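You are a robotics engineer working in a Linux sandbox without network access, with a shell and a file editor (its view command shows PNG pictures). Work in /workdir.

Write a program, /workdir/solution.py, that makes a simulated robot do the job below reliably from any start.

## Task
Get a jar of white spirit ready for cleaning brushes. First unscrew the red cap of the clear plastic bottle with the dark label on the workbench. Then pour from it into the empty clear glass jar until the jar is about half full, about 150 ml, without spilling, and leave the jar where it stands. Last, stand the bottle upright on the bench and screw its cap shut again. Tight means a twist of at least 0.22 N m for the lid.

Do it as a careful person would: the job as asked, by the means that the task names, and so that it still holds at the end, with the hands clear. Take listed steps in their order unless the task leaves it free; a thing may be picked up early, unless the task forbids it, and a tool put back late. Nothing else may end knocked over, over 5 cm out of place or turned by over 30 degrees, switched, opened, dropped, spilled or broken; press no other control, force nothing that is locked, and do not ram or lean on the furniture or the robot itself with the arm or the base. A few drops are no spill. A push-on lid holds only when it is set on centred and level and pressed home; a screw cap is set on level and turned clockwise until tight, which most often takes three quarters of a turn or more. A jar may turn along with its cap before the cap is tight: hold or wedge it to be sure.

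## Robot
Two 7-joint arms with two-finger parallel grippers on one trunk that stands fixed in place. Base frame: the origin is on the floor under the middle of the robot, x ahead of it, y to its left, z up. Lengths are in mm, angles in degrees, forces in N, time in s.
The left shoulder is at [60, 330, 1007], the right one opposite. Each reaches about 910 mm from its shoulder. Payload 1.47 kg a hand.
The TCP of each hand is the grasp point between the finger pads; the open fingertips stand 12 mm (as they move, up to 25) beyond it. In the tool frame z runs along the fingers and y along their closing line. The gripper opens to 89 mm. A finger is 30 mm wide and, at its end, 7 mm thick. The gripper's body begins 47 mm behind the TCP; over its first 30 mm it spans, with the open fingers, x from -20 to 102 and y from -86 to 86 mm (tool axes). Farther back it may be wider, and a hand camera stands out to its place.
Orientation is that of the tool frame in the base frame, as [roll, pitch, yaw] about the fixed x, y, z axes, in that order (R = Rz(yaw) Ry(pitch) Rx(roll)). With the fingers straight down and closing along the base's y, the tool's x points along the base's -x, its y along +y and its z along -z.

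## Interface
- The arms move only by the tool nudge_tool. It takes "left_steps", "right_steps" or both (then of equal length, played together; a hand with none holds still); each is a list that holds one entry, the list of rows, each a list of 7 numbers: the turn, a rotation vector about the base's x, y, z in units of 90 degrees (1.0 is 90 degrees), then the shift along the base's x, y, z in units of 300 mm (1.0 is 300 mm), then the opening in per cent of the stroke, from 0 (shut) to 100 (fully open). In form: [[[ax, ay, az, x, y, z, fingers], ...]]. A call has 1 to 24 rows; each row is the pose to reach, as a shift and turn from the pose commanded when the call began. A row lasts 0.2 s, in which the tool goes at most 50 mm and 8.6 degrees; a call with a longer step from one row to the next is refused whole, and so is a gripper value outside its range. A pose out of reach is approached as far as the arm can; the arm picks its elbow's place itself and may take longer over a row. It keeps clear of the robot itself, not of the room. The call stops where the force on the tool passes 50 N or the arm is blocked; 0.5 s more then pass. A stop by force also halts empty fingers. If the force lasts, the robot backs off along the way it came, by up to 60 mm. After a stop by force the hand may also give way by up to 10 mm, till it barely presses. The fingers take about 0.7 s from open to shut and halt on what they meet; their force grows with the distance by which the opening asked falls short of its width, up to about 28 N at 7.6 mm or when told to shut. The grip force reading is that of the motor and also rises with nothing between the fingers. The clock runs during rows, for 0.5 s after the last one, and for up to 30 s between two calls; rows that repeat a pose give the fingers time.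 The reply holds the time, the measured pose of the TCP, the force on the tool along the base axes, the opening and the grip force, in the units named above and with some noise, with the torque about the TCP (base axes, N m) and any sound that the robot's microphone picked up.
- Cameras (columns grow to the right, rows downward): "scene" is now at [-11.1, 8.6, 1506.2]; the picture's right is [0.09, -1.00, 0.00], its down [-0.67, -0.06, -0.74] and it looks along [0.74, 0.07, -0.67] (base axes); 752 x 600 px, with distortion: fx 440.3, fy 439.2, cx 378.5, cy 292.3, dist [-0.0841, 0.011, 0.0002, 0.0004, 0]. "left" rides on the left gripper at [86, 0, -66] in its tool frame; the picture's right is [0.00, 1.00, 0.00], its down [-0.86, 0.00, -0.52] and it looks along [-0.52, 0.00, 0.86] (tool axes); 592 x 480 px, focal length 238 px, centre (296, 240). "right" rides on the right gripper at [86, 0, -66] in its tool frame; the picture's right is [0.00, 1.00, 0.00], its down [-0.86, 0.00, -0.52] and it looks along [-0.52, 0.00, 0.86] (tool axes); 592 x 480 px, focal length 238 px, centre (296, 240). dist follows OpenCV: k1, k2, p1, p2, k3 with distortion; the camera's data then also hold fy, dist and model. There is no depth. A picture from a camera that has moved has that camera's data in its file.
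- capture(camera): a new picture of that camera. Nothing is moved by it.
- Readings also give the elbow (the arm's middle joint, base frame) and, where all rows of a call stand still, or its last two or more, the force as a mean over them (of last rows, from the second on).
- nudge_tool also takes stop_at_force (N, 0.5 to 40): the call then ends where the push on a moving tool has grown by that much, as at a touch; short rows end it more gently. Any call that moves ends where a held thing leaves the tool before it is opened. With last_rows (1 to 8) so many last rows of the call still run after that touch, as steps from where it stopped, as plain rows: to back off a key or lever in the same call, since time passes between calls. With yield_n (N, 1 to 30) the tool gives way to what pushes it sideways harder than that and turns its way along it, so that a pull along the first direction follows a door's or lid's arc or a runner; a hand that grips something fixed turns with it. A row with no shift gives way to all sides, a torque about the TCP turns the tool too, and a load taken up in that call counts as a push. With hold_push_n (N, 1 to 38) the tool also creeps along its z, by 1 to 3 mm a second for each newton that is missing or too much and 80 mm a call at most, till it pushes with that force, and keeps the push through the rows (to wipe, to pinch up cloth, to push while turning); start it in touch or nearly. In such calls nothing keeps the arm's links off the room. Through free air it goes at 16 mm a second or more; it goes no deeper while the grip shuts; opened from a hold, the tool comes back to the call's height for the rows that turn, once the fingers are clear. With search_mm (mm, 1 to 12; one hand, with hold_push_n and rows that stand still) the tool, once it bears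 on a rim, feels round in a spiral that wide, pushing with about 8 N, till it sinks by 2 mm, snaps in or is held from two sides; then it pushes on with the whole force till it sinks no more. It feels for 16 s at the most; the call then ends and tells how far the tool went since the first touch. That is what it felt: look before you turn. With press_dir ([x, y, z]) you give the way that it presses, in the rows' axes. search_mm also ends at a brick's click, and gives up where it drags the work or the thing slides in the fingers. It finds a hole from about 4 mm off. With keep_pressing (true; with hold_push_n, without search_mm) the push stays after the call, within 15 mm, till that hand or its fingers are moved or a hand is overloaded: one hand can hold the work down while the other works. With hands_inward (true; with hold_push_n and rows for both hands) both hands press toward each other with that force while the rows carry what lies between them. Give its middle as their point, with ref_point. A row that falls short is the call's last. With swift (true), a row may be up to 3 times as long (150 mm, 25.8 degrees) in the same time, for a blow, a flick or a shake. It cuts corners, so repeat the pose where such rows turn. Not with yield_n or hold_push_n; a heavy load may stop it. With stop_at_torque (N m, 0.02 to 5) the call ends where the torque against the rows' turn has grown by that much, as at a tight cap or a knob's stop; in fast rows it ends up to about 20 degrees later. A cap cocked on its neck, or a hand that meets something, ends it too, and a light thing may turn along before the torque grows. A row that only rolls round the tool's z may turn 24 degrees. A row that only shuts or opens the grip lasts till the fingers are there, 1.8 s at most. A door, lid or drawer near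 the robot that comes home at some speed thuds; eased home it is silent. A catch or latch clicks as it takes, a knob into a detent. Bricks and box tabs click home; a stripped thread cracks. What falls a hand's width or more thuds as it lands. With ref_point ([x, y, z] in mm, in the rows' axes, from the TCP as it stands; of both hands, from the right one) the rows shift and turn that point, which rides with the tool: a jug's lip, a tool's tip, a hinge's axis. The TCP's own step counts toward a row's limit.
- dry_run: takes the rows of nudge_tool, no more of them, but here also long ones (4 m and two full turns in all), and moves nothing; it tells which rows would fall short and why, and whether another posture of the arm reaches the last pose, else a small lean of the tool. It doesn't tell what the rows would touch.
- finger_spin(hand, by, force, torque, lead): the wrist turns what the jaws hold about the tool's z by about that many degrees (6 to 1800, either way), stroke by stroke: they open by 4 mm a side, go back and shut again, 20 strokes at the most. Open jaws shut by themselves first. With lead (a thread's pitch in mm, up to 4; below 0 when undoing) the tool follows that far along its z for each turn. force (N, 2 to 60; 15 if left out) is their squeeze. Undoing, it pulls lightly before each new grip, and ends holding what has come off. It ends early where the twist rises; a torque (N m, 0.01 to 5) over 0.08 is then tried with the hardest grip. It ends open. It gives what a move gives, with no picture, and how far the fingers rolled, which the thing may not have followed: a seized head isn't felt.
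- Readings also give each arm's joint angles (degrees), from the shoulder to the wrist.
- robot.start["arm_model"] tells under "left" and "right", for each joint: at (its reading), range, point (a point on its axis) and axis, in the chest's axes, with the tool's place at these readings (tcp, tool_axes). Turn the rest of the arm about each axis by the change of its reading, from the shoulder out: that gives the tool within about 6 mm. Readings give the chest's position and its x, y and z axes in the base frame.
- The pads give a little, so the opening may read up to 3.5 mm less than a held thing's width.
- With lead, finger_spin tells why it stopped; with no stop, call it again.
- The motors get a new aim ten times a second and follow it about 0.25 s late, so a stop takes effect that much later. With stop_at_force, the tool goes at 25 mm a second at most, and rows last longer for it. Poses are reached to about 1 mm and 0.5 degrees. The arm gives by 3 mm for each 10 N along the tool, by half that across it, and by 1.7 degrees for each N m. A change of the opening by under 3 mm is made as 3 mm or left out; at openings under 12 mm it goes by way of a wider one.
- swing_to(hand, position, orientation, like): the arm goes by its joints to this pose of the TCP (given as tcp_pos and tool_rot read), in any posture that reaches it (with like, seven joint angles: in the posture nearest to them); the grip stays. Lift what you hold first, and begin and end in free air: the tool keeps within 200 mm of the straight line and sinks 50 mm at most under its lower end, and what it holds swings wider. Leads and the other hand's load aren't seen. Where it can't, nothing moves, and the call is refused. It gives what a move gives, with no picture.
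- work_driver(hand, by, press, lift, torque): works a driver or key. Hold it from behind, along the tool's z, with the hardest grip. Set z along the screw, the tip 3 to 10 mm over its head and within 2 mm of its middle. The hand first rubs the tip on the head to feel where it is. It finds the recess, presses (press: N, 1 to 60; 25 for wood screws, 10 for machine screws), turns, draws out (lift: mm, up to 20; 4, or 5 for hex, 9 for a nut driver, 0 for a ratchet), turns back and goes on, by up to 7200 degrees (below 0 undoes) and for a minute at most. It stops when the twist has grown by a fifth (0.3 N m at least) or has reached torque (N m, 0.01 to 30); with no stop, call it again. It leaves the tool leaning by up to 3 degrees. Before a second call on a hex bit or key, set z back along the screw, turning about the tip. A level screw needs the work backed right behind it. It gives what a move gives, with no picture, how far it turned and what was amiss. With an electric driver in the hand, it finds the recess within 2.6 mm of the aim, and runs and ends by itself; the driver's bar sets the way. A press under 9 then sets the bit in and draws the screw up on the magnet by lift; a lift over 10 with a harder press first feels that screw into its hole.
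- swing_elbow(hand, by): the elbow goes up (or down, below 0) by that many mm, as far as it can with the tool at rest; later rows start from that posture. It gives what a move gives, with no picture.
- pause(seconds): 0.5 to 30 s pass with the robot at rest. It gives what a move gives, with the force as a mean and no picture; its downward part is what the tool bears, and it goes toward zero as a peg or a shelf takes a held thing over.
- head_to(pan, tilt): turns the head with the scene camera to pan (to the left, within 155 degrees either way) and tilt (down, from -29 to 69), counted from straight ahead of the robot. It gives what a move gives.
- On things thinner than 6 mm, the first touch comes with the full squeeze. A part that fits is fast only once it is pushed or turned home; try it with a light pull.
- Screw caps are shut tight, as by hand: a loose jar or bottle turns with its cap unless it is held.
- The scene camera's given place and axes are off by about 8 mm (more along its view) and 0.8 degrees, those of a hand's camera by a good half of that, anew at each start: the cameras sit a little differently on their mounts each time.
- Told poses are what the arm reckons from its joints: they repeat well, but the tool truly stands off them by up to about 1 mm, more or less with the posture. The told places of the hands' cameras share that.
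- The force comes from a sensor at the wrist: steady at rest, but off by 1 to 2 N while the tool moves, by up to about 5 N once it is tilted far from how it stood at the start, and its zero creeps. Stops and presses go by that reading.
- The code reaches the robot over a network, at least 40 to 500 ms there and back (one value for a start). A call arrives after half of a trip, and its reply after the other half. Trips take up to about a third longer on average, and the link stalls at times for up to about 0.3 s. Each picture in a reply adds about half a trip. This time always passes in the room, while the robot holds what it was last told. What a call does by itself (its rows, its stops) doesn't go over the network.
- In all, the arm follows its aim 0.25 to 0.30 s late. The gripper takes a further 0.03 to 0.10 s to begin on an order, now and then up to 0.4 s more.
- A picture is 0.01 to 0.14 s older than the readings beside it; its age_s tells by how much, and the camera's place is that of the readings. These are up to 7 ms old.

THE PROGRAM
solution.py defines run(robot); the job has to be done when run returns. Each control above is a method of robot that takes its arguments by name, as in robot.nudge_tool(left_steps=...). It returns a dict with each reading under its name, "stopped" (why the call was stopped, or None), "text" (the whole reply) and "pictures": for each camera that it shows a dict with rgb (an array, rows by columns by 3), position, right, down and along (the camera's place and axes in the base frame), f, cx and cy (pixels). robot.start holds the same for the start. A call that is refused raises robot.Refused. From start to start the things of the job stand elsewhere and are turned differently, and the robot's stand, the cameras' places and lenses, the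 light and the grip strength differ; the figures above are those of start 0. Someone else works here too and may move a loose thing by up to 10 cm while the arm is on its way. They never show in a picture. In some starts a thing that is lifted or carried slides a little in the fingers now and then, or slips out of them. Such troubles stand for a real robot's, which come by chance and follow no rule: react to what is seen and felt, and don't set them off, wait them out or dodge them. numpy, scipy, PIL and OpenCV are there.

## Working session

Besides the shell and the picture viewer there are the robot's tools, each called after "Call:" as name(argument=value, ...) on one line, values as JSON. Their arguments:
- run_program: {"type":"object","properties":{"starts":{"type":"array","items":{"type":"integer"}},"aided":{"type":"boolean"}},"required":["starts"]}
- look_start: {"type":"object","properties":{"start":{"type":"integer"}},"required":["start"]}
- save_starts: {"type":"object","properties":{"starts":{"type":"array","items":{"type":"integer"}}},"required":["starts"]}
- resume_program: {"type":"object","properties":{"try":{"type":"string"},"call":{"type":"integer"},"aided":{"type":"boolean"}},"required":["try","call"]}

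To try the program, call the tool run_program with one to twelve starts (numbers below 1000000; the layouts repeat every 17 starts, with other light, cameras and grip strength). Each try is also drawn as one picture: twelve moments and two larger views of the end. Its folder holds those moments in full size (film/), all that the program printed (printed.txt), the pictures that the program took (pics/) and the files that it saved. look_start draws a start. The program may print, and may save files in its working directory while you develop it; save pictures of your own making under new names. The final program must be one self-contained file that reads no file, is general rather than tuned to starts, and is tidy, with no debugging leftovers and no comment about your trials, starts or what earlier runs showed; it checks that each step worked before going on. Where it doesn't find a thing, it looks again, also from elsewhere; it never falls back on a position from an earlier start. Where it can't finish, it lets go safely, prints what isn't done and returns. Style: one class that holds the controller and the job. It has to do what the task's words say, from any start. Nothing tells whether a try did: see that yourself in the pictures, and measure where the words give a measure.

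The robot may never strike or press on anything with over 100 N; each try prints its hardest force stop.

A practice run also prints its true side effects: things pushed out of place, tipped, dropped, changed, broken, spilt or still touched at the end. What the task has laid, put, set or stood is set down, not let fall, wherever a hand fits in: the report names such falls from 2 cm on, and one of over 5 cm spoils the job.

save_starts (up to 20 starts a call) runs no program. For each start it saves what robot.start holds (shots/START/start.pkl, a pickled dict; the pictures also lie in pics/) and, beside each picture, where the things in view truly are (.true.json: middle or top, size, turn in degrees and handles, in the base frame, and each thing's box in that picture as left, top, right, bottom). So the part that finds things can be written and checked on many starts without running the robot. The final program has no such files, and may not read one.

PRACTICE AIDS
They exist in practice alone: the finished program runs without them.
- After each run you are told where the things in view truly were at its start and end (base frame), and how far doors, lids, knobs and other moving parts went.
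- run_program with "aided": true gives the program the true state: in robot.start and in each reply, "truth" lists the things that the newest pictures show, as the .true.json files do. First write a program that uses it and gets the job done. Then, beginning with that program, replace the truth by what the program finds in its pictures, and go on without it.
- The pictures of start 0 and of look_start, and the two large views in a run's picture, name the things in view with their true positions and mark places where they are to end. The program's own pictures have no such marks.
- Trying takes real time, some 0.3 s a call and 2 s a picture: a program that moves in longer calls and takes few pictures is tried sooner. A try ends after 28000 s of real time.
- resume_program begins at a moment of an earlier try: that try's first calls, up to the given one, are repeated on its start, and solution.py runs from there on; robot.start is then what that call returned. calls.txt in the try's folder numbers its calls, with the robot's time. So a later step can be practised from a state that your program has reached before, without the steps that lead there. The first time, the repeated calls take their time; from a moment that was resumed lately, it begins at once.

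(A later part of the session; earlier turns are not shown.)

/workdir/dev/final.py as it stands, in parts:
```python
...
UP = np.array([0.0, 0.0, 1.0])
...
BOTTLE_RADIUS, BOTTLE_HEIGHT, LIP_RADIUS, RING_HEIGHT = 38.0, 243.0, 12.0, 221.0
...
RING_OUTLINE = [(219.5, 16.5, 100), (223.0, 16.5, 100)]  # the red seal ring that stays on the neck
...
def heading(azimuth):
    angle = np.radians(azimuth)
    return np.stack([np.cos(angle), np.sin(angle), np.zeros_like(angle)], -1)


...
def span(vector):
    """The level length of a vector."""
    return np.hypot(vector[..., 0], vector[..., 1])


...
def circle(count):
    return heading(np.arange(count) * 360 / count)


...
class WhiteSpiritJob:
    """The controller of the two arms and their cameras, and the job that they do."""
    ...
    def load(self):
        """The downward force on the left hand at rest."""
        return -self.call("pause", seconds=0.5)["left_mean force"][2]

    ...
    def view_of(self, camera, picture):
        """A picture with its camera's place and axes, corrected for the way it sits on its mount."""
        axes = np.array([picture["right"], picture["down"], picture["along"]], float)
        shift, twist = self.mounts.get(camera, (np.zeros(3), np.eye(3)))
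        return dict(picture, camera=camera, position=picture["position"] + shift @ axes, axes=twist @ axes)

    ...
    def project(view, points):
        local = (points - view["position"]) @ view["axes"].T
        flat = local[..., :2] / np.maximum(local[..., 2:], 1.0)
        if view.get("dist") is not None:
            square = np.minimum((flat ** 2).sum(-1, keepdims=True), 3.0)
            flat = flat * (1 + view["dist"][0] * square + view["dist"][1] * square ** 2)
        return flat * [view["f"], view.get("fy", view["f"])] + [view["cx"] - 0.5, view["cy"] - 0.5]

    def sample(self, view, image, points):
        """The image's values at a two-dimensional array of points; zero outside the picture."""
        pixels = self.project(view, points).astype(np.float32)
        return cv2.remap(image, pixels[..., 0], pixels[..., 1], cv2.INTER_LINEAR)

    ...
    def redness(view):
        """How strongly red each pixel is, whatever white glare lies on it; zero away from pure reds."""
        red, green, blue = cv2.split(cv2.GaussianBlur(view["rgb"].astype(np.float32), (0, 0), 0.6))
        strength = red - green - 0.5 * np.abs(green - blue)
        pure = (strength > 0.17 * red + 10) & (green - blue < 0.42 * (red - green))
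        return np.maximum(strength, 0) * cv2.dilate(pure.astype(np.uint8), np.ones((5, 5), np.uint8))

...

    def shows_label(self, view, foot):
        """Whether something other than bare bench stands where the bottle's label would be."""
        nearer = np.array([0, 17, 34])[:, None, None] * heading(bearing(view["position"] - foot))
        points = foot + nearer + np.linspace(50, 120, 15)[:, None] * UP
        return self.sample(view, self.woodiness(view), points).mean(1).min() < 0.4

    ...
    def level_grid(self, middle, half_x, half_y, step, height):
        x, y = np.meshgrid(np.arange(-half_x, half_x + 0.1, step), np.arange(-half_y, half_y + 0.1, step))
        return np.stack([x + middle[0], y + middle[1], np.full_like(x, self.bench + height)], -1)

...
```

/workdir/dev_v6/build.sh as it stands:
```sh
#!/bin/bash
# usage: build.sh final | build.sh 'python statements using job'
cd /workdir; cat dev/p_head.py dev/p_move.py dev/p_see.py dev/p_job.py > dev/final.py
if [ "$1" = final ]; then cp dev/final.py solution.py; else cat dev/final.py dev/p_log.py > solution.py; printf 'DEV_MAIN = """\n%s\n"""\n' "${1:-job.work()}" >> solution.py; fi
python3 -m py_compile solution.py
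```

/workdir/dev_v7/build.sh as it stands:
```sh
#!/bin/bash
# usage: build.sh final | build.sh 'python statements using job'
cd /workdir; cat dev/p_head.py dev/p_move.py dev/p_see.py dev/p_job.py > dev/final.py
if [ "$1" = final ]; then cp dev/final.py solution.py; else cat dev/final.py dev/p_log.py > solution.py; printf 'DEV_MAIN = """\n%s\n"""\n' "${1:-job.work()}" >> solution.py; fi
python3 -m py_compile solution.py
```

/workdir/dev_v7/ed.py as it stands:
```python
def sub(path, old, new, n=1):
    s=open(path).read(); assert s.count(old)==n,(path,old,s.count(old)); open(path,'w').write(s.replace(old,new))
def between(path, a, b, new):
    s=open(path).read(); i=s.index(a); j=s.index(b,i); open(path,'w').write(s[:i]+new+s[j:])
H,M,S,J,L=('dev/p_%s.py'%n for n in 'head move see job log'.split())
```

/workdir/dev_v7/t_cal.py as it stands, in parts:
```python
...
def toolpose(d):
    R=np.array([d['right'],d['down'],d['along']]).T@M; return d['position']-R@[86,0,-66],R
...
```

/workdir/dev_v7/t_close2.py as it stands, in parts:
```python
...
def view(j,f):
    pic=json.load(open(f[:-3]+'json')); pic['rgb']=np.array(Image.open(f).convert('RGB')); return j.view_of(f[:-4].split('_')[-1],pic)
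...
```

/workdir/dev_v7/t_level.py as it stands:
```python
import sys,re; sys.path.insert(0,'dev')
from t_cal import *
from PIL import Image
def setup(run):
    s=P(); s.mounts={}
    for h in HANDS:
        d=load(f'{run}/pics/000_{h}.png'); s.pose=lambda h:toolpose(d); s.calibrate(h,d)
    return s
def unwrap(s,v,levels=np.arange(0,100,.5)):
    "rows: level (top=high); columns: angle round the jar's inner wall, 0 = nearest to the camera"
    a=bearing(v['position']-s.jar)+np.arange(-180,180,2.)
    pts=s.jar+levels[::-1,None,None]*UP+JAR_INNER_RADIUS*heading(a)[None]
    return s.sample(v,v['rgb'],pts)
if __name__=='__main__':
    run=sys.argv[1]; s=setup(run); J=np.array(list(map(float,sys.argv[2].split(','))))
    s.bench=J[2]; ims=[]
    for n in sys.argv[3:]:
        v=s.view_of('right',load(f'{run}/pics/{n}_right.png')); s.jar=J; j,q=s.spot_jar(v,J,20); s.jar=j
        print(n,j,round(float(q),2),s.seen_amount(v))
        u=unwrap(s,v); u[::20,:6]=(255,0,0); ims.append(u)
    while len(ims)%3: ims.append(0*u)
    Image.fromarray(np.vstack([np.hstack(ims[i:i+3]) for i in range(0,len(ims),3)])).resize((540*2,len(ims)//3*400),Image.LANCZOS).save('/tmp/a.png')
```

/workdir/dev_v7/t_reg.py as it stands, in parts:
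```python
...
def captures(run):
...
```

View /tmp/a.png

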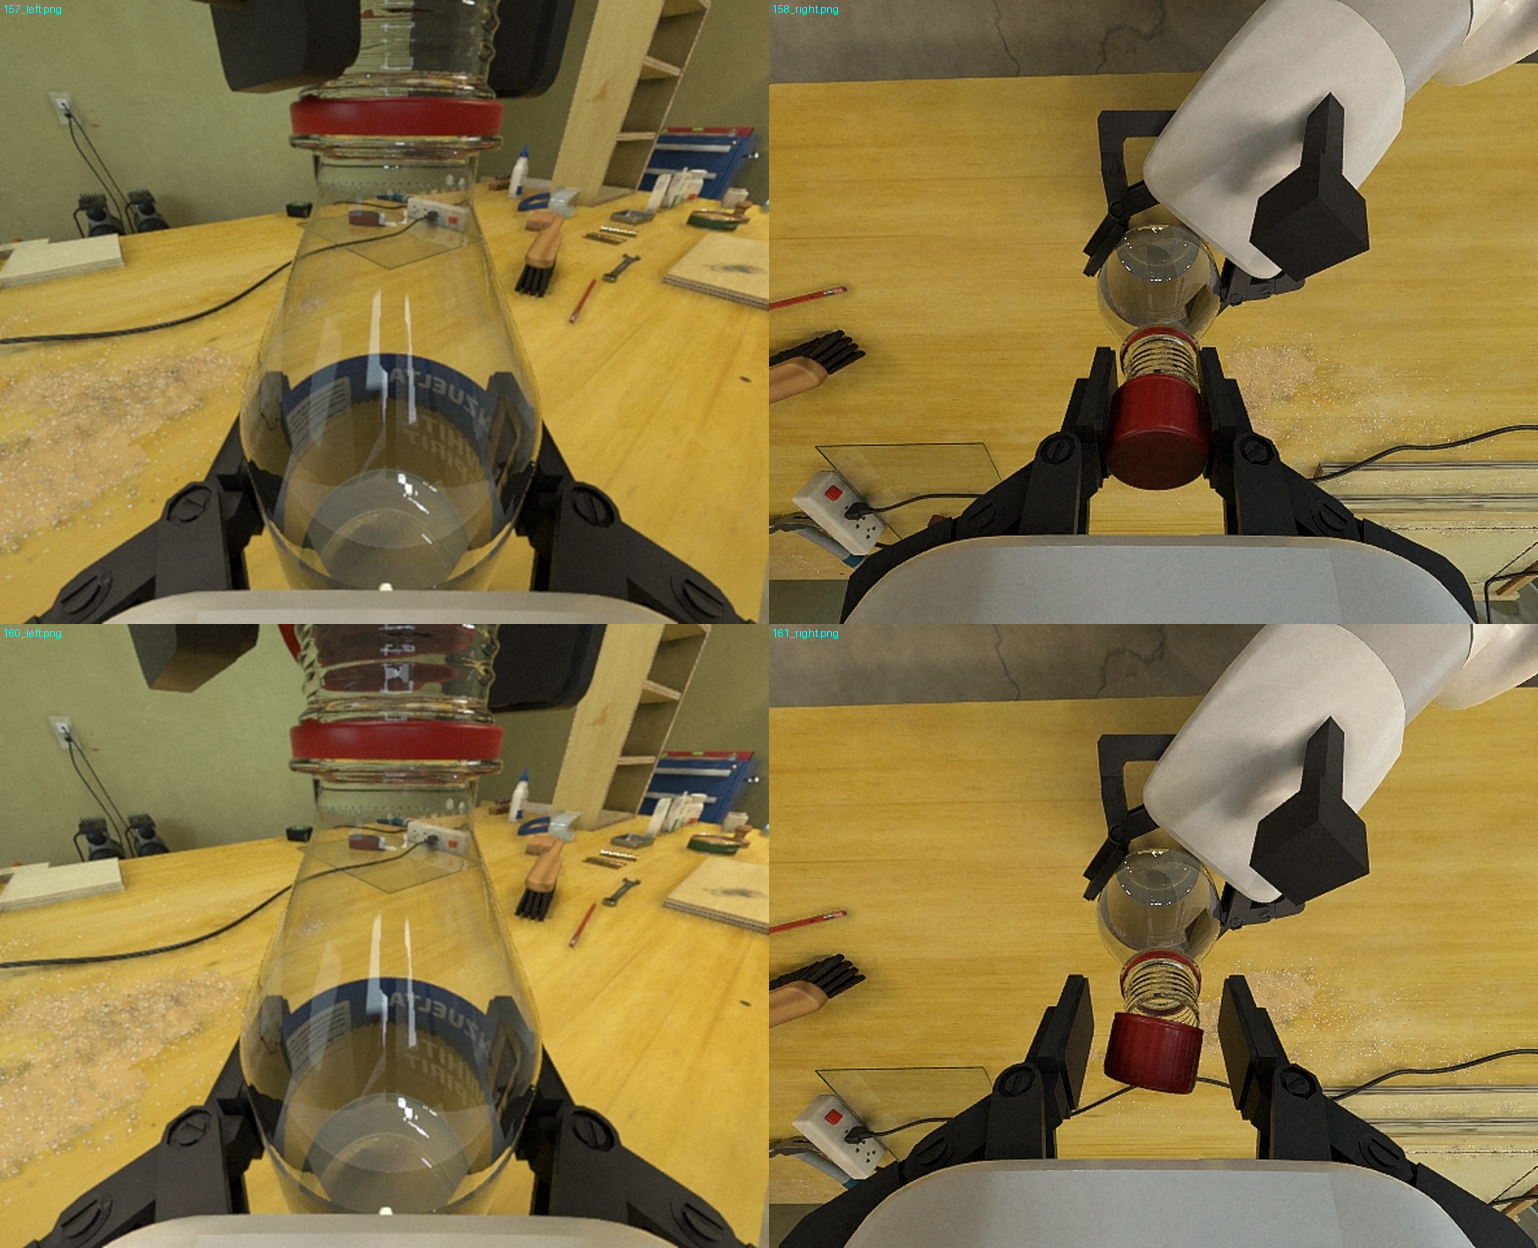

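```bash
cd /workdir; sed -n 48,66p runs/031_start5/printed.txt | cut -c1-250; cat > /tmp/s.py <<'E'
import re,glob,numpy as np
np.set_printoptions(precision=1,suppress=True,linewidth=250)
P=lambda l:np.array(eval(re.search(r' p=(\[[^]]*\])',l).group(1)))
for r in sorted(sum((glob.glob(f'runs/{a}_start*') for a in ('025','028','029','031')),[])):
    L=open(r+'/printed.txt').read().splitlines(); ci=[i for i,l in enumerate(L) if 'cap_offset' in l]
    if len(ci)<2 or 'None' in L[ci[-1]] or 'TRUE' not in L[ci[-1]-1]: continue
    i=ci[1]; T={k:np.array(eval(v),float) for k,v,t in re.findall(r'(bottle|lid)=(\[[^]]*\])/(\w+)',L[i-1])}
    if len(T)<2: continue
    tcp=P([l for l in L[:i] if 'nudge_tool right' in l][-1]); nxt=[]
    for l in L[i+1:]:
        if 'lower_cap' in l or 'Trying' in l: break
        nxt.append(l)
    fn=[l for l in L[:ci[0]] if 'find_neck' in l]
    err=P(nxt[0])[:2]+(T['lid']-tcp)[:2]-T['bottle'][:2]
    print(r[5:].ljust(13),'first neck',fn[-1].split()[1] if fn else None,'off',L[ci[0]].split('offset')[1],L[i].split('offset')[1],'aim err',err,'z',[P(l)[2] for l in nxt[:-1]],[re.findall(r"first touch': (\[[^]]*\])",l) for l in nxt if 'first touch' in l])
E
python3 /tmp/s.py
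```

```text
#30 [2s] t=56.3 capture right TRUE bottle=[621, -122, 901]/0 sh jar=[547, 304, 834]/0 lid=[621, -122, 1015]/0
    track_jar (None, array([544. , 306. , 781.4]))
    check_bottle (array([ 620.4, -119.5,  781.4]), 3.4)
#31 [3s] t=58.8 nudge_tool left p=[624.4, -122.5, 911.6] F=[0.7, 0.3, 1.5] w=88.7/88.7 q=[82, 85, -68, 103, 13, -62, 64]
#32 [2s] t=60.2 pause left p=[624.1, -122.2, 911.3] F=[0.5, 0.64, 1.68] w=88.7/88.7 q=[82, 85, -68, 103, 13, -62, 64]
#33 [5s] t=62.0 nudge_tool left p=[623.6, -122.6, 911.5] F=[0.18, 0.52, 1.99] w=73.6/88.7 q=[82, 86, -68, 103, 14, -62, 64]
    grip_body (array([ 620.4, -119.5,  781.4]), np.float64(-38.714442524331304))
#34 [4s] t=63.8 nudge_tool right p=[620.0, -119.6, 1060.9] F=[0.3, 0.4, -0.1] w=73.6/52.9 q=[-13, 36, 56, 65, -30, 92, 15]
#35 [2s] t=63.8 capture right TRUE bottle=[622, -121, 902]/0 lid=[623, -121, 1016]/0
#36 [5s] t=66.0 nudge_tool right p=[621.4, -119.3, 1026.3] F=[0.5, 0.0, 0.6] w=73.6/52.9 q=[-16, 37, 58, 72, -31, 87, 17]
#37 [6s] t=67.8 nudge_tool right p=[621.5, -119.4, 1026.6] F=[0.42, -1.13, 0.45] w=73.6/34.3 q=[-16, 37, 58, 72, -31, 87, 17]
#38 [91s] t=98.7 finger_spin right p=[621.4, -121.2, 1035.2] F=[0.5, -0.1, 0.2] w=73.6/34.0 q=[-20, 42, 69, 69, -39, 92, -160] STOP: it has come off its thread and is still held {'fingers rolled': -361.0, 'strokes': 4}
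#39 [6s] t=100.4 nudge_tool right p=[621.2, -121.0, 1047.2] F=[0.2, 0.4, 0.0] w=73.6/34.0 q=[-19, 42, 69, 67, -39, 94, -161]
#40 [4s] t=101.8 nudge_tool right p=[621.0, -120.5, 1080.3] F=[0.2, 0.4, 0.1] w=73.6/34.0 q=[-14, 42, 67, 58, -39, 100, -163]
#41 [2s] t=101.8 capture left TRUE bottle=[622, -121, 901]/0 lid=[622, -121, 1072]/0
    find_neck (True, array([ 621.5, -121.8,  779.6]))
#42 [3s] t=101.8 capture right TRUE bottle=[622, -121, 901]/0 sh jar=[547, 304, 834]/0 lid=[622, -121, 1072]/0
    cap_offset [ 0.6 -0.1 -1.9]
#43 [12s] t=106.6 nudge_tool right p=[621.3, -121.4, 1080.3] F=[0.2, 0.4, 0.0] w=73.6/34.0 q=[-1, 32, 36, 60, -18, 94, 11]
025_start213  first neck (True, off  [ 0.9 -0.3  4.7]  [0.8 0.1 4.8] aim err [0.3 0.1] z [np.float64(1053.7), np.float64(1033.0)] []
025_start214  first neck (True, off  [0.8 0.2 2.9]  [ 0.6 -0.2  3.1] aim err [-0.4 -0.2] z [np.float64(1052.9), np.float64(1047.1), np.float64(1031.6)] [['[-0.4, -0.3, -0.1]']]
025_start215  first neck (True, off  [1.  0.6 0. ]  [ 1.1  0.4 -0. ] aim err [-1.4 -1.8] z [np.float64(1048.9), np.float64(1044.3), np.float64(1028.4)] [['[0.9, 1.0, -15.5]']]
025_start216  first neck (True, off  [ 1.1  0.6 -0.9]  [ 1.4  0.4 -0.8] aim err [-2.2 -1.6] z [np.float64(1050.4), np.float64(1043.8), np.float64(1027.8)] [['[-0.1, 1.9, -15.5]']]
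025_start217  first neck (True, off  [ 0.9 -0.7 -1.7]  [ 0.6 -0.6 -1.1] aim err [-0.6 -2. ] z [np.float64(1050.6), np.float64(1041.9), np.float64(1026.0)] [['[0.6, 0.7, -15.6]']]
025_start218  first neck (True, off  [0.5 0.2 1.4]  [ 0.4 -0.6  1.5] aim err [ 0.2 -0.9] z [np.float64(1050.7), np.float64(1029.9)] []
025_start219  first neck (True, off  [ 1.8  1.  -0.3]  [ 1.5  0.8 -0.3] aim err [0.7 0.8] z [np.float64(1052.5), np.float64(1043.4), np.float64(1027.7)] [['[-0.1, -0.2, -0.1]']]
025_start221  first neck (True, off  [2.3 0.3 1.7]  [2.3 0.3 1.8] aim err [-0.9  0.7] z [np.float64(1052.2), np.float64(1045.8), np.float64(1030.5)] [['[-0.3, -0.3, -0.1]']]
025_start225  first neck (True, off  [0.5 0.5 0.6]  [1.2 0.2 0.2] aim err [-1.  -3.7] z [np.float64(1048.6), np.float64(1043.8), np.float64(1028.1)] [['[1.5, 1.8, -15.7]']]
025_start227  first neck (True, off  [ 0.8 -0.   0.8]  [1.1 0.1 1. ] aim err [-0.6 -4.8] z [np.float64(1050.9), np.float64(1046.2), np.float64(1030.2)] [['[0.5, 3.6, -15.8]']]
028_start17   first neck (True, off  [0.5 0.3 0.5]  [ 0.6  0.  -3. ] aim err [-0.8 -1.6] z [np.float64(1047.7), np.float64(1041.1), np.float64(1025.9)] [['[-1.3, 2.6, -15.3]']]
028_start201  first neck (True, off  [-0.3 -0.4  0.5]  [0.7 0.4 0.5] aim err [-0.1 -2.6] z [np.float64(1048.7), np.float64(1044.5), np.float64(1028.5)] [['[0.1, 3.3, -15.6]']]
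028_start204  first neck (True, off  [1.2 0.4 2.3]  [1.2 0.6 2. ] aim err [-1.9  0. ] z [np.float64(1051.6), np.float64(1046.1), np.float64(1030.6)] [['[2.4, 1.5, -15.2]']]
028_start206  first neck (True, off  [-0.4  0.6  0.1]  [0.2 0.8 0.8] aim err [-1.8 -3.5] z [np.float64(1049.1), np.float64(1043.9), np.float64(1028.0)] [['[1.9, 3.0, -15.6]']]
028_start212  first neck (True, off  [ 0.4 -0.5 -3.8]  [  0.7  -0.5 -10. ] aim err [1.1 0.5] z [np.float64(1042.2), np.float64(1021.3)] []
028_start220  first neck (True, off  [-0.1  1.1 -2.3]  [ 0.7  0.2 -2.9] aim err [-0.1  0.3] z [np.float64(1047.7), np.float64(1026.1)] []
028_start23   first neck (True, off  [1.1 0.1 2.6]  [ 1.3 -0.   2.1] aim err [ 1.7 -1.7] z [np.float64(1051.4), np.float64(1046.7), np.float64(1031.4)] [['[-2.1, 1.7, -15.1]']]
028_start5    first neck (True, off  [0.6 0.8 1.7]  [1.2 0.2 0.8] aim err [-0.4 -1.8] z [np.float64(1049.6), np.float64(1030.4)] []
031_start201  first neck (True, off  [0.9 0.3 0.4]  [1.6 0.2 0.2] aim err [-1.4 -5. ] z [np.float64(1050.8), np.float64(1044.5), np.float64(1028.8)] [['[0.9, 3.5, -15.6]']]
031_start206  first neck (True, off  [ 0.1 -0.1  1.9]  [ 0.7 -0.1  1. ] aim err [ 0.5 -1.8] z [np.float64(1047.9), np.float64(1043.9), np.float64(1028.3)] [['[-1.7, 1.3, -15.3]']]
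031_start209  first neck (True, off  [ 1.7 -0.2 -1.4]  [ 1.7  0.  -1.2] aim err [-0.2 -1.9] z [np.float64(1048.9), np.float64(1046.3), np.float64(1028.3)] [['[0.4, 3.4, -15.4]']]
031_start216  first neck (True, off  [ 0.6  0.1 -0.9]  [  0.9   0.1 -11.3] aim err [ 0.5 -2.3] z [np.float64(1039.2), np.float64(1032.9), np.float64(1017.4)] [['[0.0, 1.6, -15.3]']]
031_start218  first neck (True, off  [1.2 0.6 0.9]  [ 1.6 -0.2  0.7] aim err [ 1.  -0.1] z [np.float64(1051.5), np.float64(1029.6)] []
031_start22   first neck (True, off  [0.1 0.2 2.8]  [ 0.8 -0.8  1.6] aim err [ 1.8 -0.8] z [np.float64(1049.7), np.float64(1046.1), np.float64(1030.6)] [['[-1.3, -1.5, -15.5]']]
031_start5    first neck (True, off  [ 0.6 -0.1 -1.9]  [ 0.4  0.5 -9.7] aim err [-0.5 -2.9] z [np.float64(1047.4), np.float64(1047.5), np.float64(1028.9)] [['[3.6, 2.0, -18.6]']]
```

```bash
cd /workdir; cat > dev/t_aim.py <<'E'
import sys,re,pickle; sys.path.insert(0,'dev')
from t_reg import *
def one(r):
    s=setup(r); out=[]
    for f,cam,T,nxt in captures(r):
        if 'cap_offset' in nxt and 'None' not in nxt and 'lid' in T and 'bottle' in T:
            d=load(f); out.append(dict(run=r[5:],f=f,view=s.view_of(cam,d),pose=toolpose(d),T=T))
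    return out
R=sum(Pool(2).map(one,[r for a in sys.argv[1:] for r in sorted(glob.glob(f'runs/{a}_start*'))]),[])
pickle.dump(R,open('/tmp/aim.pkl','wb')); print(len(R))
s=P(); tiles=[]
for d in R[1::2][:24]:
    c=s.project(d['view'],d['T']['bottle'][0]+[0,0,100]).astype(int)
    t=cv2.resize(d['view']['rgb'][c[1]-50:c[1]+50,c[0]-50:c[0]+50],None,fx=2.6,fy=2.6,interpolation=cv2.INTER_CUBIC); cv2.putText(t,d['run'],(2,12),0,.45,(255,255,255)); tiles.append(t)
Image.fromarray(np.vstack([np.hstack(tiles[k:k+6]) for k in range(0,len(tiles),6)])).save('/tmp/a.png')
E
python3 dev/t_aim.py 025 028 031 011 012
```

```text
96
```

View /tmp/a.png

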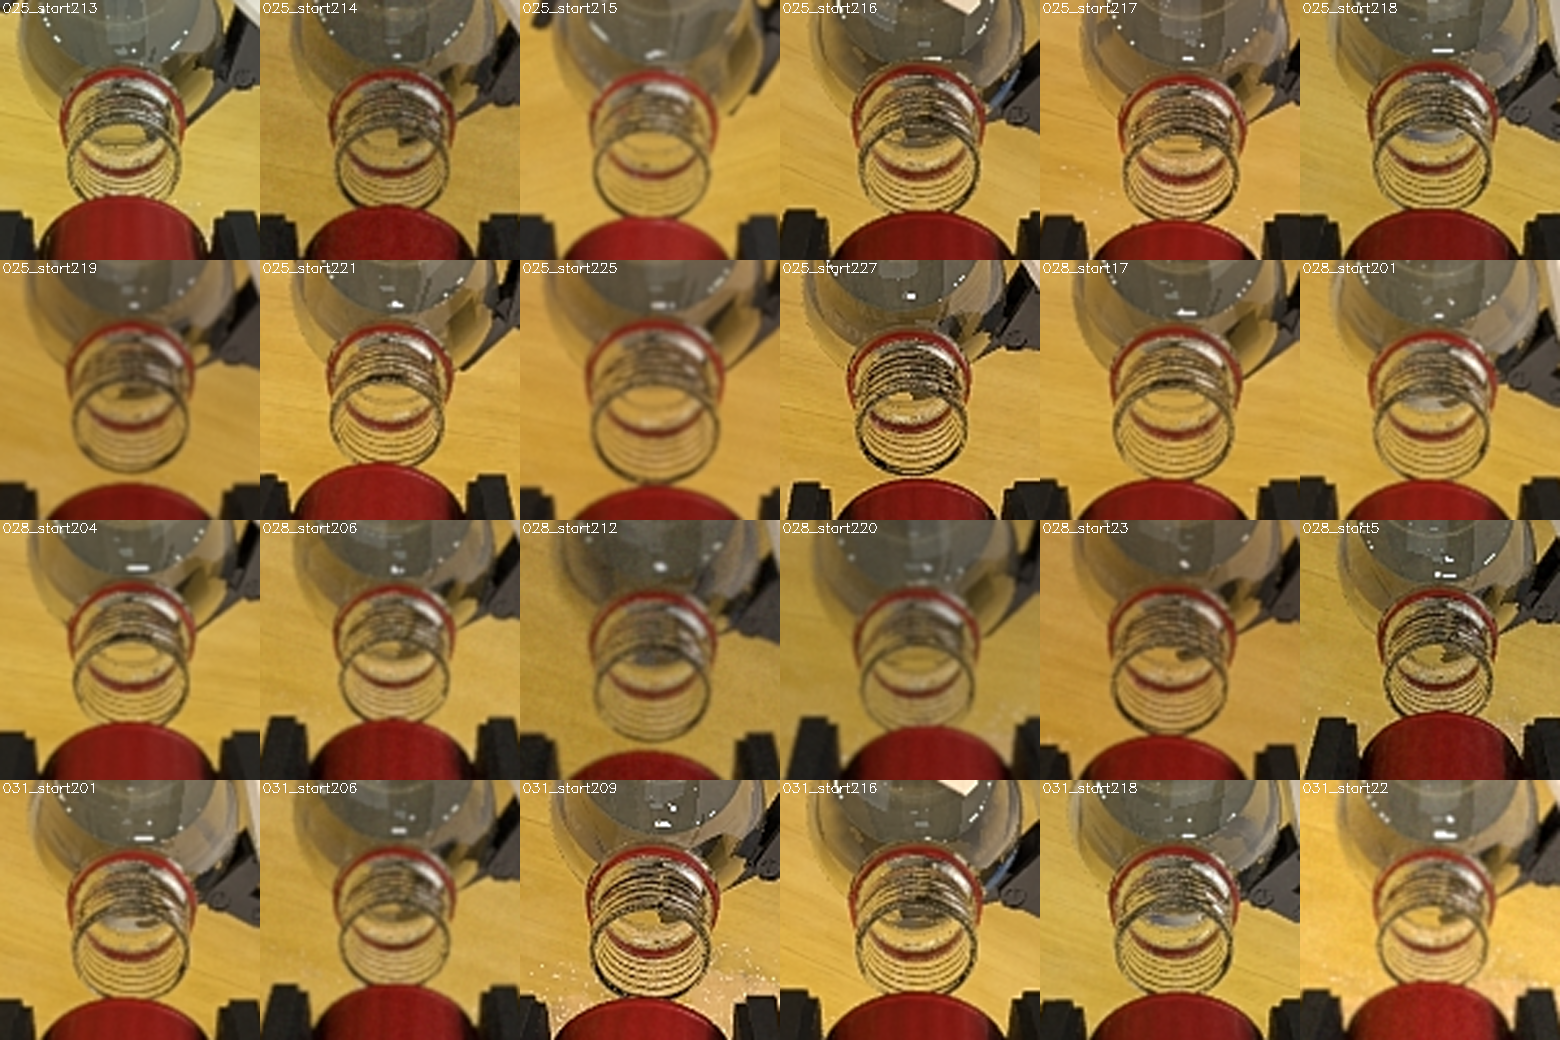

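```bash
cd /workdir; cat > /tmp/p.py <<'E'
import pickle,re
exec(open('dev/final.py').read())
np.set_printoptions(precision=1,suppress=True,linewidth=250)
R=pickle.load(open('/tmp/aim.pkl','rb')); s=WhiteSpiritJob.__new__(WhiteSpiritJob); s.bench=780.
def spot_neck(view,near,rad=15.8):
    red,green,blue=cv2.split(cv2.GaussianBlur(view['rgb'].astype(np.float32),(0,0),0.8))
    grid=s.level_grid(near,9,9,0.25,RING_HEIGHT).reshape(-1,1,3)
    red=np.clip(s.redness(view)/40,0,1) if MODE==0 else np.clip(((red-green)/(red+10)-0.25)/0.4,0,1)
    sc=s.sample(view,red,grid+rad*circle(48)).mean(1)
    w=np.maximum(sc-0.85*sc.max(),0)
    return np.average(grid[:,0],axis=0,weights=w),sc.max()
P=lambda l:np.array(eval(re.search(r' p=(\[[^]]*\])',l).group(1)))
runs={}
for d in R: runs.setdefault(d['run'],[]).append(d)
for MODE in (0,1):
  for rad in (15,15.8,16.5):
    E=[];S=[];O=[]
    for r,(a,b,*_) in ((r,l) for r,l in runs.items() if len(l)>1):
        L=open(f'runs/{r}/printed.txt').read().splitlines(); i=max(i for i,l in enumerate(L) if 'cap_height' in l) if any('cap_height' in l for l in L) else None
        if i is None: continue
        m=re.search(r'lid=(\[[^]]*\])',L[i-1])
        if not m: continue
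        lid=np.array(eval(m.group(1)),float)
        (n0,s0),(n1,s1)=spot_neck(a['view'],a['pose'][0],rad),spot_neck(b['view'],b['pose'][0],rad)
        true=(b['T']['bottle'][0]-a['T']['bottle'][0])[:2]
        E.append(np.r_[(n1-n0)[:2]-true,(n1-n0)[:2]-(lid-a['T']['lid'][0])[:2]]); S.append(min(s0,s1)); O.append((n0-a['T']['lid'][0])@a['pose'][1][:,:2])
        if MODE==0 and rad==15.8: print(r,E[-1],round(float(s0),2),round(float(s1),2),O[-1])
    print(MODE,rad,len(E),np.mean(E,0),np.std(E,0),np.abs(E).max(0),'score',round(float(min(S)),2),round(float(np.mean(S)),2),'abs',np.mean(O,0),np.std(O,0))
E
python3 /tmp/p.py
```

```text
0 15 45 [-0.6  0.4 -0.6  0. ] [5.9 3.6 6.  3.6] [26.1 17.  26.1 16. ] score 0.09 0.35 abs [3.  1.1] [1.  0.9]
025_start213 [17.1 -6.5 17.1 -7.5] 0.45 0.22 [ 2.1 -1. ]
025_start214 [-0.  -2.2 -1.  -2.2] 0.38 0.32 [1.9 1.1]
025_start215 [-0.9 -0.7 -0.9 -0.7] 0.33 0.29 [1.5 1.3]
025_start216 [ 0.1  0.6 -0.9 -0.4] 0.42 0.45 [1.3 1.2]
025_start217 [-1.  -1.5  1.  -0.5] 0.57 0.55 [1.6 3.2]
025_start218 [1.1 1.  1.1 1. ] 0.45 0.47 [3.7 0.5]
025_start219 [  2.3  -9.    3.3 -10. ] 0.33 0.09 [4.5 0.5]
025_start221 [ 1.2 -1.8  0.2 -2.8] 0.51 0.37 [2.7 0.7]
025_start225 [ 0.  -2.5 -2.  -0.5] 0.36 0.35 [ 2.1 -0.2]
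025_start227 [ 1.  -1.3  2.  -1.3] 0.58 0.45 [2.6 1.4]
028_start17 [-0.9 -0.3  0.1 -2.3] 0.46 0.39 [2.3 2.5]
028_start201 [-0.3  0.3 -0.3 -0.7] 0.36 0.44 [0.8 0.8]
028_start204 [ 1.1  2.2 -0.9 -0.8] 0.39 0.4 [2.3 0.9]
028_start206 [ 0.1 -0.3 -1.9 -1.3] 0.31 0.27 [2.1 1.4]
028_start212 [-0.2  0.8 -0.2  0.8] 0.33 0.27 [0.6 0.2]
028_start220 [-1.3 -0.3 -0.3  0.7] 0.26 0.25 [ 1.8 -0.3]
028_start23 [ 0.4  0.8  1.4 -0.2] 0.39 0.36 [4.5 1. ]
028_start5 [-0.7 -0.8 -1.7  0.2] 0.41 0.4 [0.8 0.8]
031_start201 [-1.  -0.1 -1.  -1.1] 0.46 0.45 [0.9 1.3]
031_start206 [-0.4  0.  -0.4 -1. ] 0.31 0.28 [3.4 0.9]
031_start209 [-0.3  0.9 -1.3 -1.1] 0.59 0.63 [1.4 1.1]
031_start216 [-0.1  0.6 -0.1 -0.4] 0.44 0.37 [1.6 2.1]
031_start218 [0.2 0.3 0.2 1.3] 0.45 0.4 [ 3.2 -0.3]
031_start22 [0.1 0.7 0.1 0.7] 0.3 0.25 [2.4 0.4]
011_start16 [-27.1   9.2 -27.1   8.2] 0.46 0.18 [ 4.7 -0.3]
011_start18 [ 1.4  1.4  1.4 -0.6] 0.63 0.58 [2.7 0.2]
011_start20 [-0.1  0.3  0.9 -0.7] 0.33 0.35 [0.5 0.3]
011_start23 [1.  1.1 1.  0.1] 0.43 0.33 [3.9 0.5]
011_start25 [1.1 0.3 0.1 0.3] 0.5 0.53 [ 3.7 -0.1]
011_start27 [ 1.3  0.3  1.3 -0.7] 0.37 0.43 [2.7 1.1]
011_start29 [-1.4  0.7 -1.4 -0.3] 0.53 0.56 [2.6 0.8]
011_start30 [ 0.1 -1.  -0.9  0. ] 0.37 0.44 [2.8 1.2]
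011_start31 [ 0.7  0.5  1.7 -0.5] 0.47 0.47 [ 3.8 -0.7]
011_start5 [-0.5  2.5  2.5  4.5] 0.49 0.24 [2.7 0.8]
012_start21 [0.3 1.3 0.3 0.3] 0.29 0.29 [3.3 0.6]
012_start22 [-23.8  18.2 -23.8  17.2] 0.31 0.15 [2.7 1.6]
012_start24 [0.9 0.2 1.9 0.2] 0.53 0.65 [2.6 1.1]
012_start28 [ 0.4 -0.2  0.4 -0.2] 0.29 0.29 [1.2 0. ]
012_start32 [-1.1 -1.8 -0.1 -1.8] 0.38 0.33 [1.7 0.5]
012_start33 [ 1.  -0.3  0.  -1.3] 0.35 0.36 [ 2.3 -0.1]
012_start35 [-0.1  0.1 -0.1 -0.9] 0.26 0.24 [2.8 2.4]
012_start36 [1.2 0.4 0.2 0.4] 0.44 0.36 [3.  0.7]
012_start37 [ 0.  -0.7  0.   0.3] 0.27 0.32 [3.5 0.3]
012_start40 [ 0.7 -0.5 -0.3 -0.5] 0.6 0.7 [3.  2.4]
012_start42 [-7.8  7.4 -7.8  8.4] 0.3 0.09 [ 2.3 -1. ]
0 15.8 45 [-0.8  0.5 -0.8  0.1] [6.1 3.7 6.1 3.8] [27.1 18.2 27.1 17.2] score 0.09 0.35 abs [2.5 0.7] [1.  0.9]
0 16.5 45 [-0.8  0.8 -0.9  0.4] [6.  5.  6.  5.1] [26.3 21.7 26.3 22.7] score 0.08 0.33 abs [1.9 0.4] [1.1 0.9]
1 15 45 [-0.7  0.8 -0.7  0.4] [6.1 3.5 6.2 3.6] [27.6 18.5 27.6 17.5] score 0.05 0.24 abs [3.  0.3] [1.  0.9]
1 15.8 45 [-0.7  0.6 -0.8  0.2] [6.2 3.7 6.3 3.8] [28.8 19.8 28.8 18.8] score 0.05 0.31 abs [2.5 0.4] [1.1 0.9]
1 16.5 45 [-0.9  0.5 -0.9  0.1] [6.4 3.9 6.4 3.9] [30.3 21.1 30.3 20.1] score 0.05 0.26 abs [1.9 0.4] [1.1 0.9]
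```

```bash
cd /workdir; cat >> /tmp/p.py <<'E'
MODE=0
for r in ('025_start213','025_start219','011_start16','012_start22','012_start42','011_start5'):
    for d in runs[r]: print(r,d['f'][-14:],d['pose'][0],d['T']['bottle'],d['T']['lid'],spot_neck(d['view'],d['pose'][0]))
E
python3 /tmp/p.py | tail -14; grep -n "def toolpose" -A6 dev/*.py | head -12
```

```text
1 15.8 45 [-0.7  0.6 -0.8  0.2] [6.2 3.7 6.3 3.8] [28.8 19.8 28.8 18.8] score 0.05 0.31 abs [2.5 0.4] [1.1 0.9]
1 16.5 45 [-0.9  0.5 -0.9  0.1] [6.4 3.9 6.4 3.9] [30.3 21.1 30.3 20.1] score 0.05 0.26 abs [1.9 0.4] [1.1 0.9]
025_start213 /038_right.png [ 642.5 -205.8 1082.8] (array([ 643., -203.,  901.]), '0') (array([ 643., -204., 1069.]), '0') (array([ 641. , -205.7, 1001. ]), np.float32(0.44750717))
025_start213 /108_right.png [ 642.4 -205.8 1082.9] (array([ 636., -191.,  902.]), '1') (array([ 643., -204., 1069.]), '0') (array([ 651.1, -200.2, 1001. ]), np.float32(0.2195886))
025_start219 /051_right.png [ 572.2 -290.7 1081.8] (array([ 572., -290.,  902.]), '0') (array([ 573., -290., 1073.]), '1') (array([ 569.2, -291.1, 1001. ]), np.float32(0.33048353))
025_start219 /121_right.png [ 572.2 -290.7 1081.5] (array([ 568., -272.,  902.]), '1') (array([ 573., -290., 1073.]), '1') (array([ 567.5, -282.1, 1001. ]), np.float32(0.086434424))
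011_start16 /034_right.png [ 655.  -221.3 1077.7] (array([ 656., -220.,  901.]), '0') (array([ 656., -220., 1069.]), '0') (array([ 651.8, -221. , 1001. ]), np.float32(0.45758423))
011_start16 /097_right.png [ 655.2 -220.8 1077.8] (array([ 682., -233.,  902.]), '1') (array([ 656., -220., 1069.]), '0') (array([ 650.7, -224.8, 1001. ]), np.float32(0.17821306))
012_start22 /060_right.png [ 619.8 -119.9 1080.1] (array([ 621., -119.,  902.]), '0') (array([ 621., -120., 1069.]), '0') (array([ 617.9, -119.5, 1001. ]), np.float32(0.31212583))
012_start22 /124_right.png [ 620.  -120.1 1080. ] (array([ 639., -136.,  902.]), '0') (array([ 622., -120., 1069.]), '0') (array([ 612.1, -118.3, 1001. ]), np.float32(0.15431096))
012_start42 /036_right.png [ 592.  -194.1 1080.4] (array([ 593., -194.,  902.]), '0') (array([ 593., -193., 1069.]), '0') (array([ 591.1, -194.1, 1001. ]), np.float32(0.2961925))
012_start42 /097_right.png [ 591.9 -194.1 1080.4] (array([ 608., -207.,  902.]), '0') (array([ 593., -193., 1069.]), '0') (array([ 598.3, -199.7, 1001. ]), np.float32(0.086491115))
011_start5 /060_right.png [ 621.3 -118.9 1079.8] (array([ 621., -121.,  902.]), '0') (array([ 622., -120., 1069.]), '1') (array([ 618.3, -120.4, 1001. ]), np.float32(0.48905373))
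011_start5 /128_right.png [ 621.9 -118.2 1079.7] (array([ 631., -130.,  902.]), '1') (array([ 623., -119., 1077.]), '1') (array([ 627.8, -126.9, 1001. ]), np.float32(0.23578413))
dev/t_cal.py:5:def toolpose(d):
dev/t_cal.py-6-    R=np.array([d['right'],d['down'],d['along']]).T@M; return d['position']-R@[86,0,-66],R
dev/t_cal.py-7-if __name__=='__main__':
dev/t_cal.py-8-  st=pickle.load(open('shots/12/start.pkl','rb'))
dev/t_cal.py-9-  for h in HANDS:
dev/t_cal.py-10-    p=st['pictures'][h]; R=Rotation.from_euler('xyz',st[h+'_tool_rot'],degrees=True).as_matrix(); print(h,((p['position']-st[h+'_tcp_pos'])@R).round(2).tolist(),(np.array([p['right'],p['down'],p['along']])@R).round(3).tolist(),p['f'],p['cx'],p['cy'])
dev/t_cal.py-11-  for f in ['shots/12/pics/000_left.png']+['runs/003_start12/pics/'+n+'.png' for n in '000_left 004_left 007_left 009_left 012_left 000_right 018_right 020_right 023_right'.split()]:
```

```bash
cd /workdir; cat > /tmp/p.py <<'E'
import pickle,re
exec(open('dev/final.py').read())
np.set_printoptions(precision=1,suppress=True,linewidth=250)
R=[d for d in pickle.load(open('/tmp/aim.pkl','rb')) if span(d['T']['bottle'][0]-d['pose'][0])<6.5]; s=WhiteSpiritJob.__new__(WhiteSpiritJob); s.bench=781.
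def spot_neck(view,near,rad,h,half=10):
    grid=s.level_grid(near,half,half,0.25,h).reshape(-1,1,3)
    sc=s.sample(view,np.minimum(s.redness(view)/40,1),grid+rad*circle(48)).mean(1)
    return np.average(grid[:,0],axis=0,weights=np.maximum(sc-0.85*sc.max(),0)),sc.max()
for rad in (15.5,16,16.5):
  for h in (221,223,224,225):
    O=[];S=[]
    for d in R:
        n,sc=spot_neck(d['view'],d['pose'][0],rad,h); O.append((n-d['T']['bottle'][0])@d['pose'][1][:,:2]); S.append(sc)
    print(rad,h,len(O),np.mean(O,0),np.std(O,0),np.abs(O).max(0),'score min/mean',round(float(min(S)),2),round(float(np.mean(S)),2))
print('off by 25:',sorted(round(float(spot_neck(d['view'],d['pose'][0]+25*heading(37.*i),16,223)[1]),2) for i,d in enumerate(R))[-12:])
E
python3 /tmp/p.py; python3 dev/t_reg.py 025 028 031 2>&1 | grep -A1 held
```

```text
15.5 221 79 [3.1 0.3] [0.9 1.1] [5.2 2.8] score min/mean 0.24 0.41
15.5 223 79 [4.1 0.2] [0.9 1.1] [6.1 2.8] score min/mean 0.24 0.4
15.5 224 79 [4.5 0.2] [1.1 1.2] [6.6 3. ] score min/mean 0.24 0.4
15.5 225 79 [4.8 0.2] [1.6 1.2] [7.1 3.9] score min/mean 0.24 0.4
16 221 79 [2.7 0.1] [0.9 1.1] [4.8 2.7] score min/mean 0.24 0.4
16 223 79 [3.6 0. ] [1.  1.2] [5.8 2.9] score min/mean 0.23 0.39
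16 224 79 [4. 0.] [1.4 1.2] [6.3 3.8] score min/mean 0.23 0.38
16 225 79 [4.  0.1] [2.3 1.4] [7.3 4.9] score min/mean 0.23 0.37
16.5 221 79 [ 2.3 -0.1] [0.9 1.1] [4.4 3. ] score min/mean 0.22 0.37
16.5 223 79 [ 3.1 -0.2] [1.3 1.2] [5.2 3.4] score min/mean 0.22 0.35
16.5 224 79 [ 3.2 -0.1] [2.  1.4] [6.9 4.3] score min/mean 0.22 0.34
16.5 225 79 [ 3. -0.] [3.1 1.6] [8.8 5.9] score min/mean 0.22 0.33
off by 25: [0.59, 0.6, 0.62, 0.63, 0.66, 0.67, 0.67, 0.68, 0.68, 0.72, 0.79, 0.8]
held 52 [1.4 0.3 0.3] [0.7 0.8 0.6] [2.7 2.2 2.1] missed []
   worst [('028_start5/169_right', [2.0, 2.0, 0.0]), ('031_start216/130_right', [3.0, 1.0, -0.0]), ('025_start217/053_right', [2.0, 2.0, -1.0]), ('025_start219/051_right', [3.0, 0.0, 0.0])]
```

```bash
cd /workdir; cat > /tmp/e.py <<'E'
import sys; sys.path.insert(0,'dev')
from ed import *
sub(S,'''    def shows_label(self, view, foot):''','''    def spot_neck(self, view):
        """The standing open bottle's foot, from the thin red ring that its neck shows from above, or None."""
        grid = self.level_grid(self.bottle, 10, 10, 0.25, RING_OUTLINE[0][0]).reshape(-1, 1, 3)
        red = np.minimum(self.redness(view) / 40, 1)
        on, outside = (self.sample(view, red, grid + radius * circle(48)) for radius in (16, 20))
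        scores = (on - outside).mean(1)
        if scores.max() < 0.15:
            return None
        middle = np.average(grid[:, 0], axis=0, weights=np.maximum(scores - 0.85 * scores.max(), 0))
        return np.r_[middle[:2], self.bottle[2]]

    def shows_label(self, view, foot):''')
E
python3 /tmp/e.py; dev/build.sh; cat > /tmp/p.py <<'E'
import pickle,re
exec(open('dev/final.py').read())
np.set_printoptions(precision=1,suppress=True,linewidth=250)
R=[d for d in pickle.load(open('/tmp/aim.pkl','rb')) if span(d['T']['bottle'][0]-d['pose'][0])<6.5]; s=WhiteSpiritJob.__new__(WhiteSpiritJob); s.bench=781.
for off in (0,5,14,25):
    O=[];miss=0
    for i,d in enumerate(R):
        s.bottle=d['T']['bottle'][0]*[1,1,0]+off*heading(37.*i)+780*UP; n=s.spot_neck(d['view'])
        if n is None: miss+=1
        else: O.append((n-d['T']['bottle'][0])@d['pose'][1][:,:2])
    print(off,len(O),'missed',miss,len(O) and (np.mean(O,0),np.std(O,0),np.abs(O).max(0)))
E
python3 /tmp/p.py
```

```text
0 79 missed 0 (array([2. , 0.3]), array([1.3, 1. ]), array([4.7, 3.8]))
5 79 missed 0 (array([2. , 0.3]), array([1.3, 1. ]), array([4.7, 3.8]))
14 47 missed 32 (array([2.3, 0.3]), array([1.6, 2.1]), array([5.1, 5.2]))
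25 6 missed 73 (array([-30.8,  -1.2]), array([3.9, 2.7]), array([37.6,  4.2]))
```

```bash
cd /workdir; cat > /tmp/p.py <<'E'
import pickle,re
exec(open('dev/final.py').read())
np.set_printoptions(precision=1,suppress=True,linewidth=250)
R=[d for d in pickle.load(open('/tmp/aim.pkl','rb')) if span(d['T']['bottle'][0]-d['pose'][0])<6.5]; s=WhiteSpiritJob.__new__(WhiteSpiritJob); s.bench=781.
def spot(view,rad,gap,blur,share):
    grid = s.level_grid(s.bottle, 8, 8, 0.25, RING_OUTLINE[0][0]).reshape(-1, 1, 3)
    red = np.minimum(s.redness(view) / 40, 1)
    if blur: red=cv2.GaussianBlur(red,(0,0),blur)
    i,on,o = (s.sample(view, red, grid + (rad+g) * circle(48)) for g in (-gap,0,gap))
    scores = np.maximum(on - np.maximum(i,o),0).mean(1)
    return np.average(grid[:, 0], axis=0, weights=np.maximum(scores - share * scores.max(), 0)),scores.max()
for rad,gap,blur,share in ((16,5,0,.85),(15.5,5,0,.85),(15.5,6,0,.7),(15.5,6,1,.85),(15,6,0,.8)):
    O={};S=[];F=[]
    for i,d in enumerate(R):
        s.bottle=d['T']['bottle'][0]*[1,1,0]+4*heading(37.*i)+780*UP; n,sc=spot(d['view'],rad,gap,blur,share); S.append(sc)
        O.setdefault(d['run'],[]).append((n-d['T']['bottle'][0])@d['pose'][1][:,:2])
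        s.bottle=d['T']['bottle'][0]*[1,1,0]+25*heading(37.*i)+780*UP; F.append(spot(d['view'],rad,gap,blur,share)[1])
    A=np.array(sum(O.values(),[])); D=np.array([l[1]-l[0] for l in O.values() if len(l)>1])
    print(rad,gap,blur,share,'abs',A.mean(0),A.std(0),'diff',D.mean(0),D.std(0),np.abs(D).max(0),'score min %.2f false max %.2f'%(min(S),max(F)))
E
python3 /tmp/p.py
```

```text
Traceback (most recent call last):
  File "/tmp/p.py", line 17, in <module>
    s.bottle=d['T']['bottle'][0]*[1,1,0]+25*heading(37.*i)+780*UP; F.append(spot(d['view'],rad,gap,blur,share)[1])
                                                                            ~~~~^^^^^^^^^^^^^^^^^^^^^^^^^^^^^^
  File "/tmp/p.py", line 11, in spot
    return np.average(grid[:, 0], axis=0, weights=np.maximum(scores - share * scores.max(), 0)),scores.max()
           ~~~~~~~~~~^^^^^^^^^^^^^^^^^^^^^^^^^^^^^^^^^^^^^^^^^^^^^^^^^^^^^^^^^^^^^^^^^^^^^^^^^^
ZeroDivisionError: Weights sum to zero, can't be normalized
```

```bash
cd /workdir; sed -i 's/scores.max(), 0)),scores.max()/scores.max(), 1e-9)),scores.max()/' /tmp/p.py; python3 /tmp/p.py
```

```text
16 5 0 0.85 abs [1.9 0.2] [0.9 1.1] diff [-0.1 -0.4] [0.8 1.2] [1.5 3. ] score min 0.24 false max 0.14
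15.5 5 0 0.85 abs [2.3 0.4] [0.9 1.1] diff [-0.1 -0.5] [0.8 1.1] [1.6 2.7] score min 0.25 false max 0.15
15.5 6 0 0.7 abs [2.3 0.3] [0.9 1.1] diff [-0.1 -0.5] [0.8 1.1] [1.5 2.7] score min 0.25 false max 0.15
15.5 6 1 0.85 abs [2.3 0.3] [0.9 1.1] diff [-0.1 -0.5] [0.8 1.1] [1.5 2.7] score min 0.22 false max 0.13
15 6 0 0.8 abs [2.7 0.5] [0.9 1.2] diff [-0.1 -0.5] [0.8 1.1] [1.7 2.4] score min 0.26 false max 0.15
```

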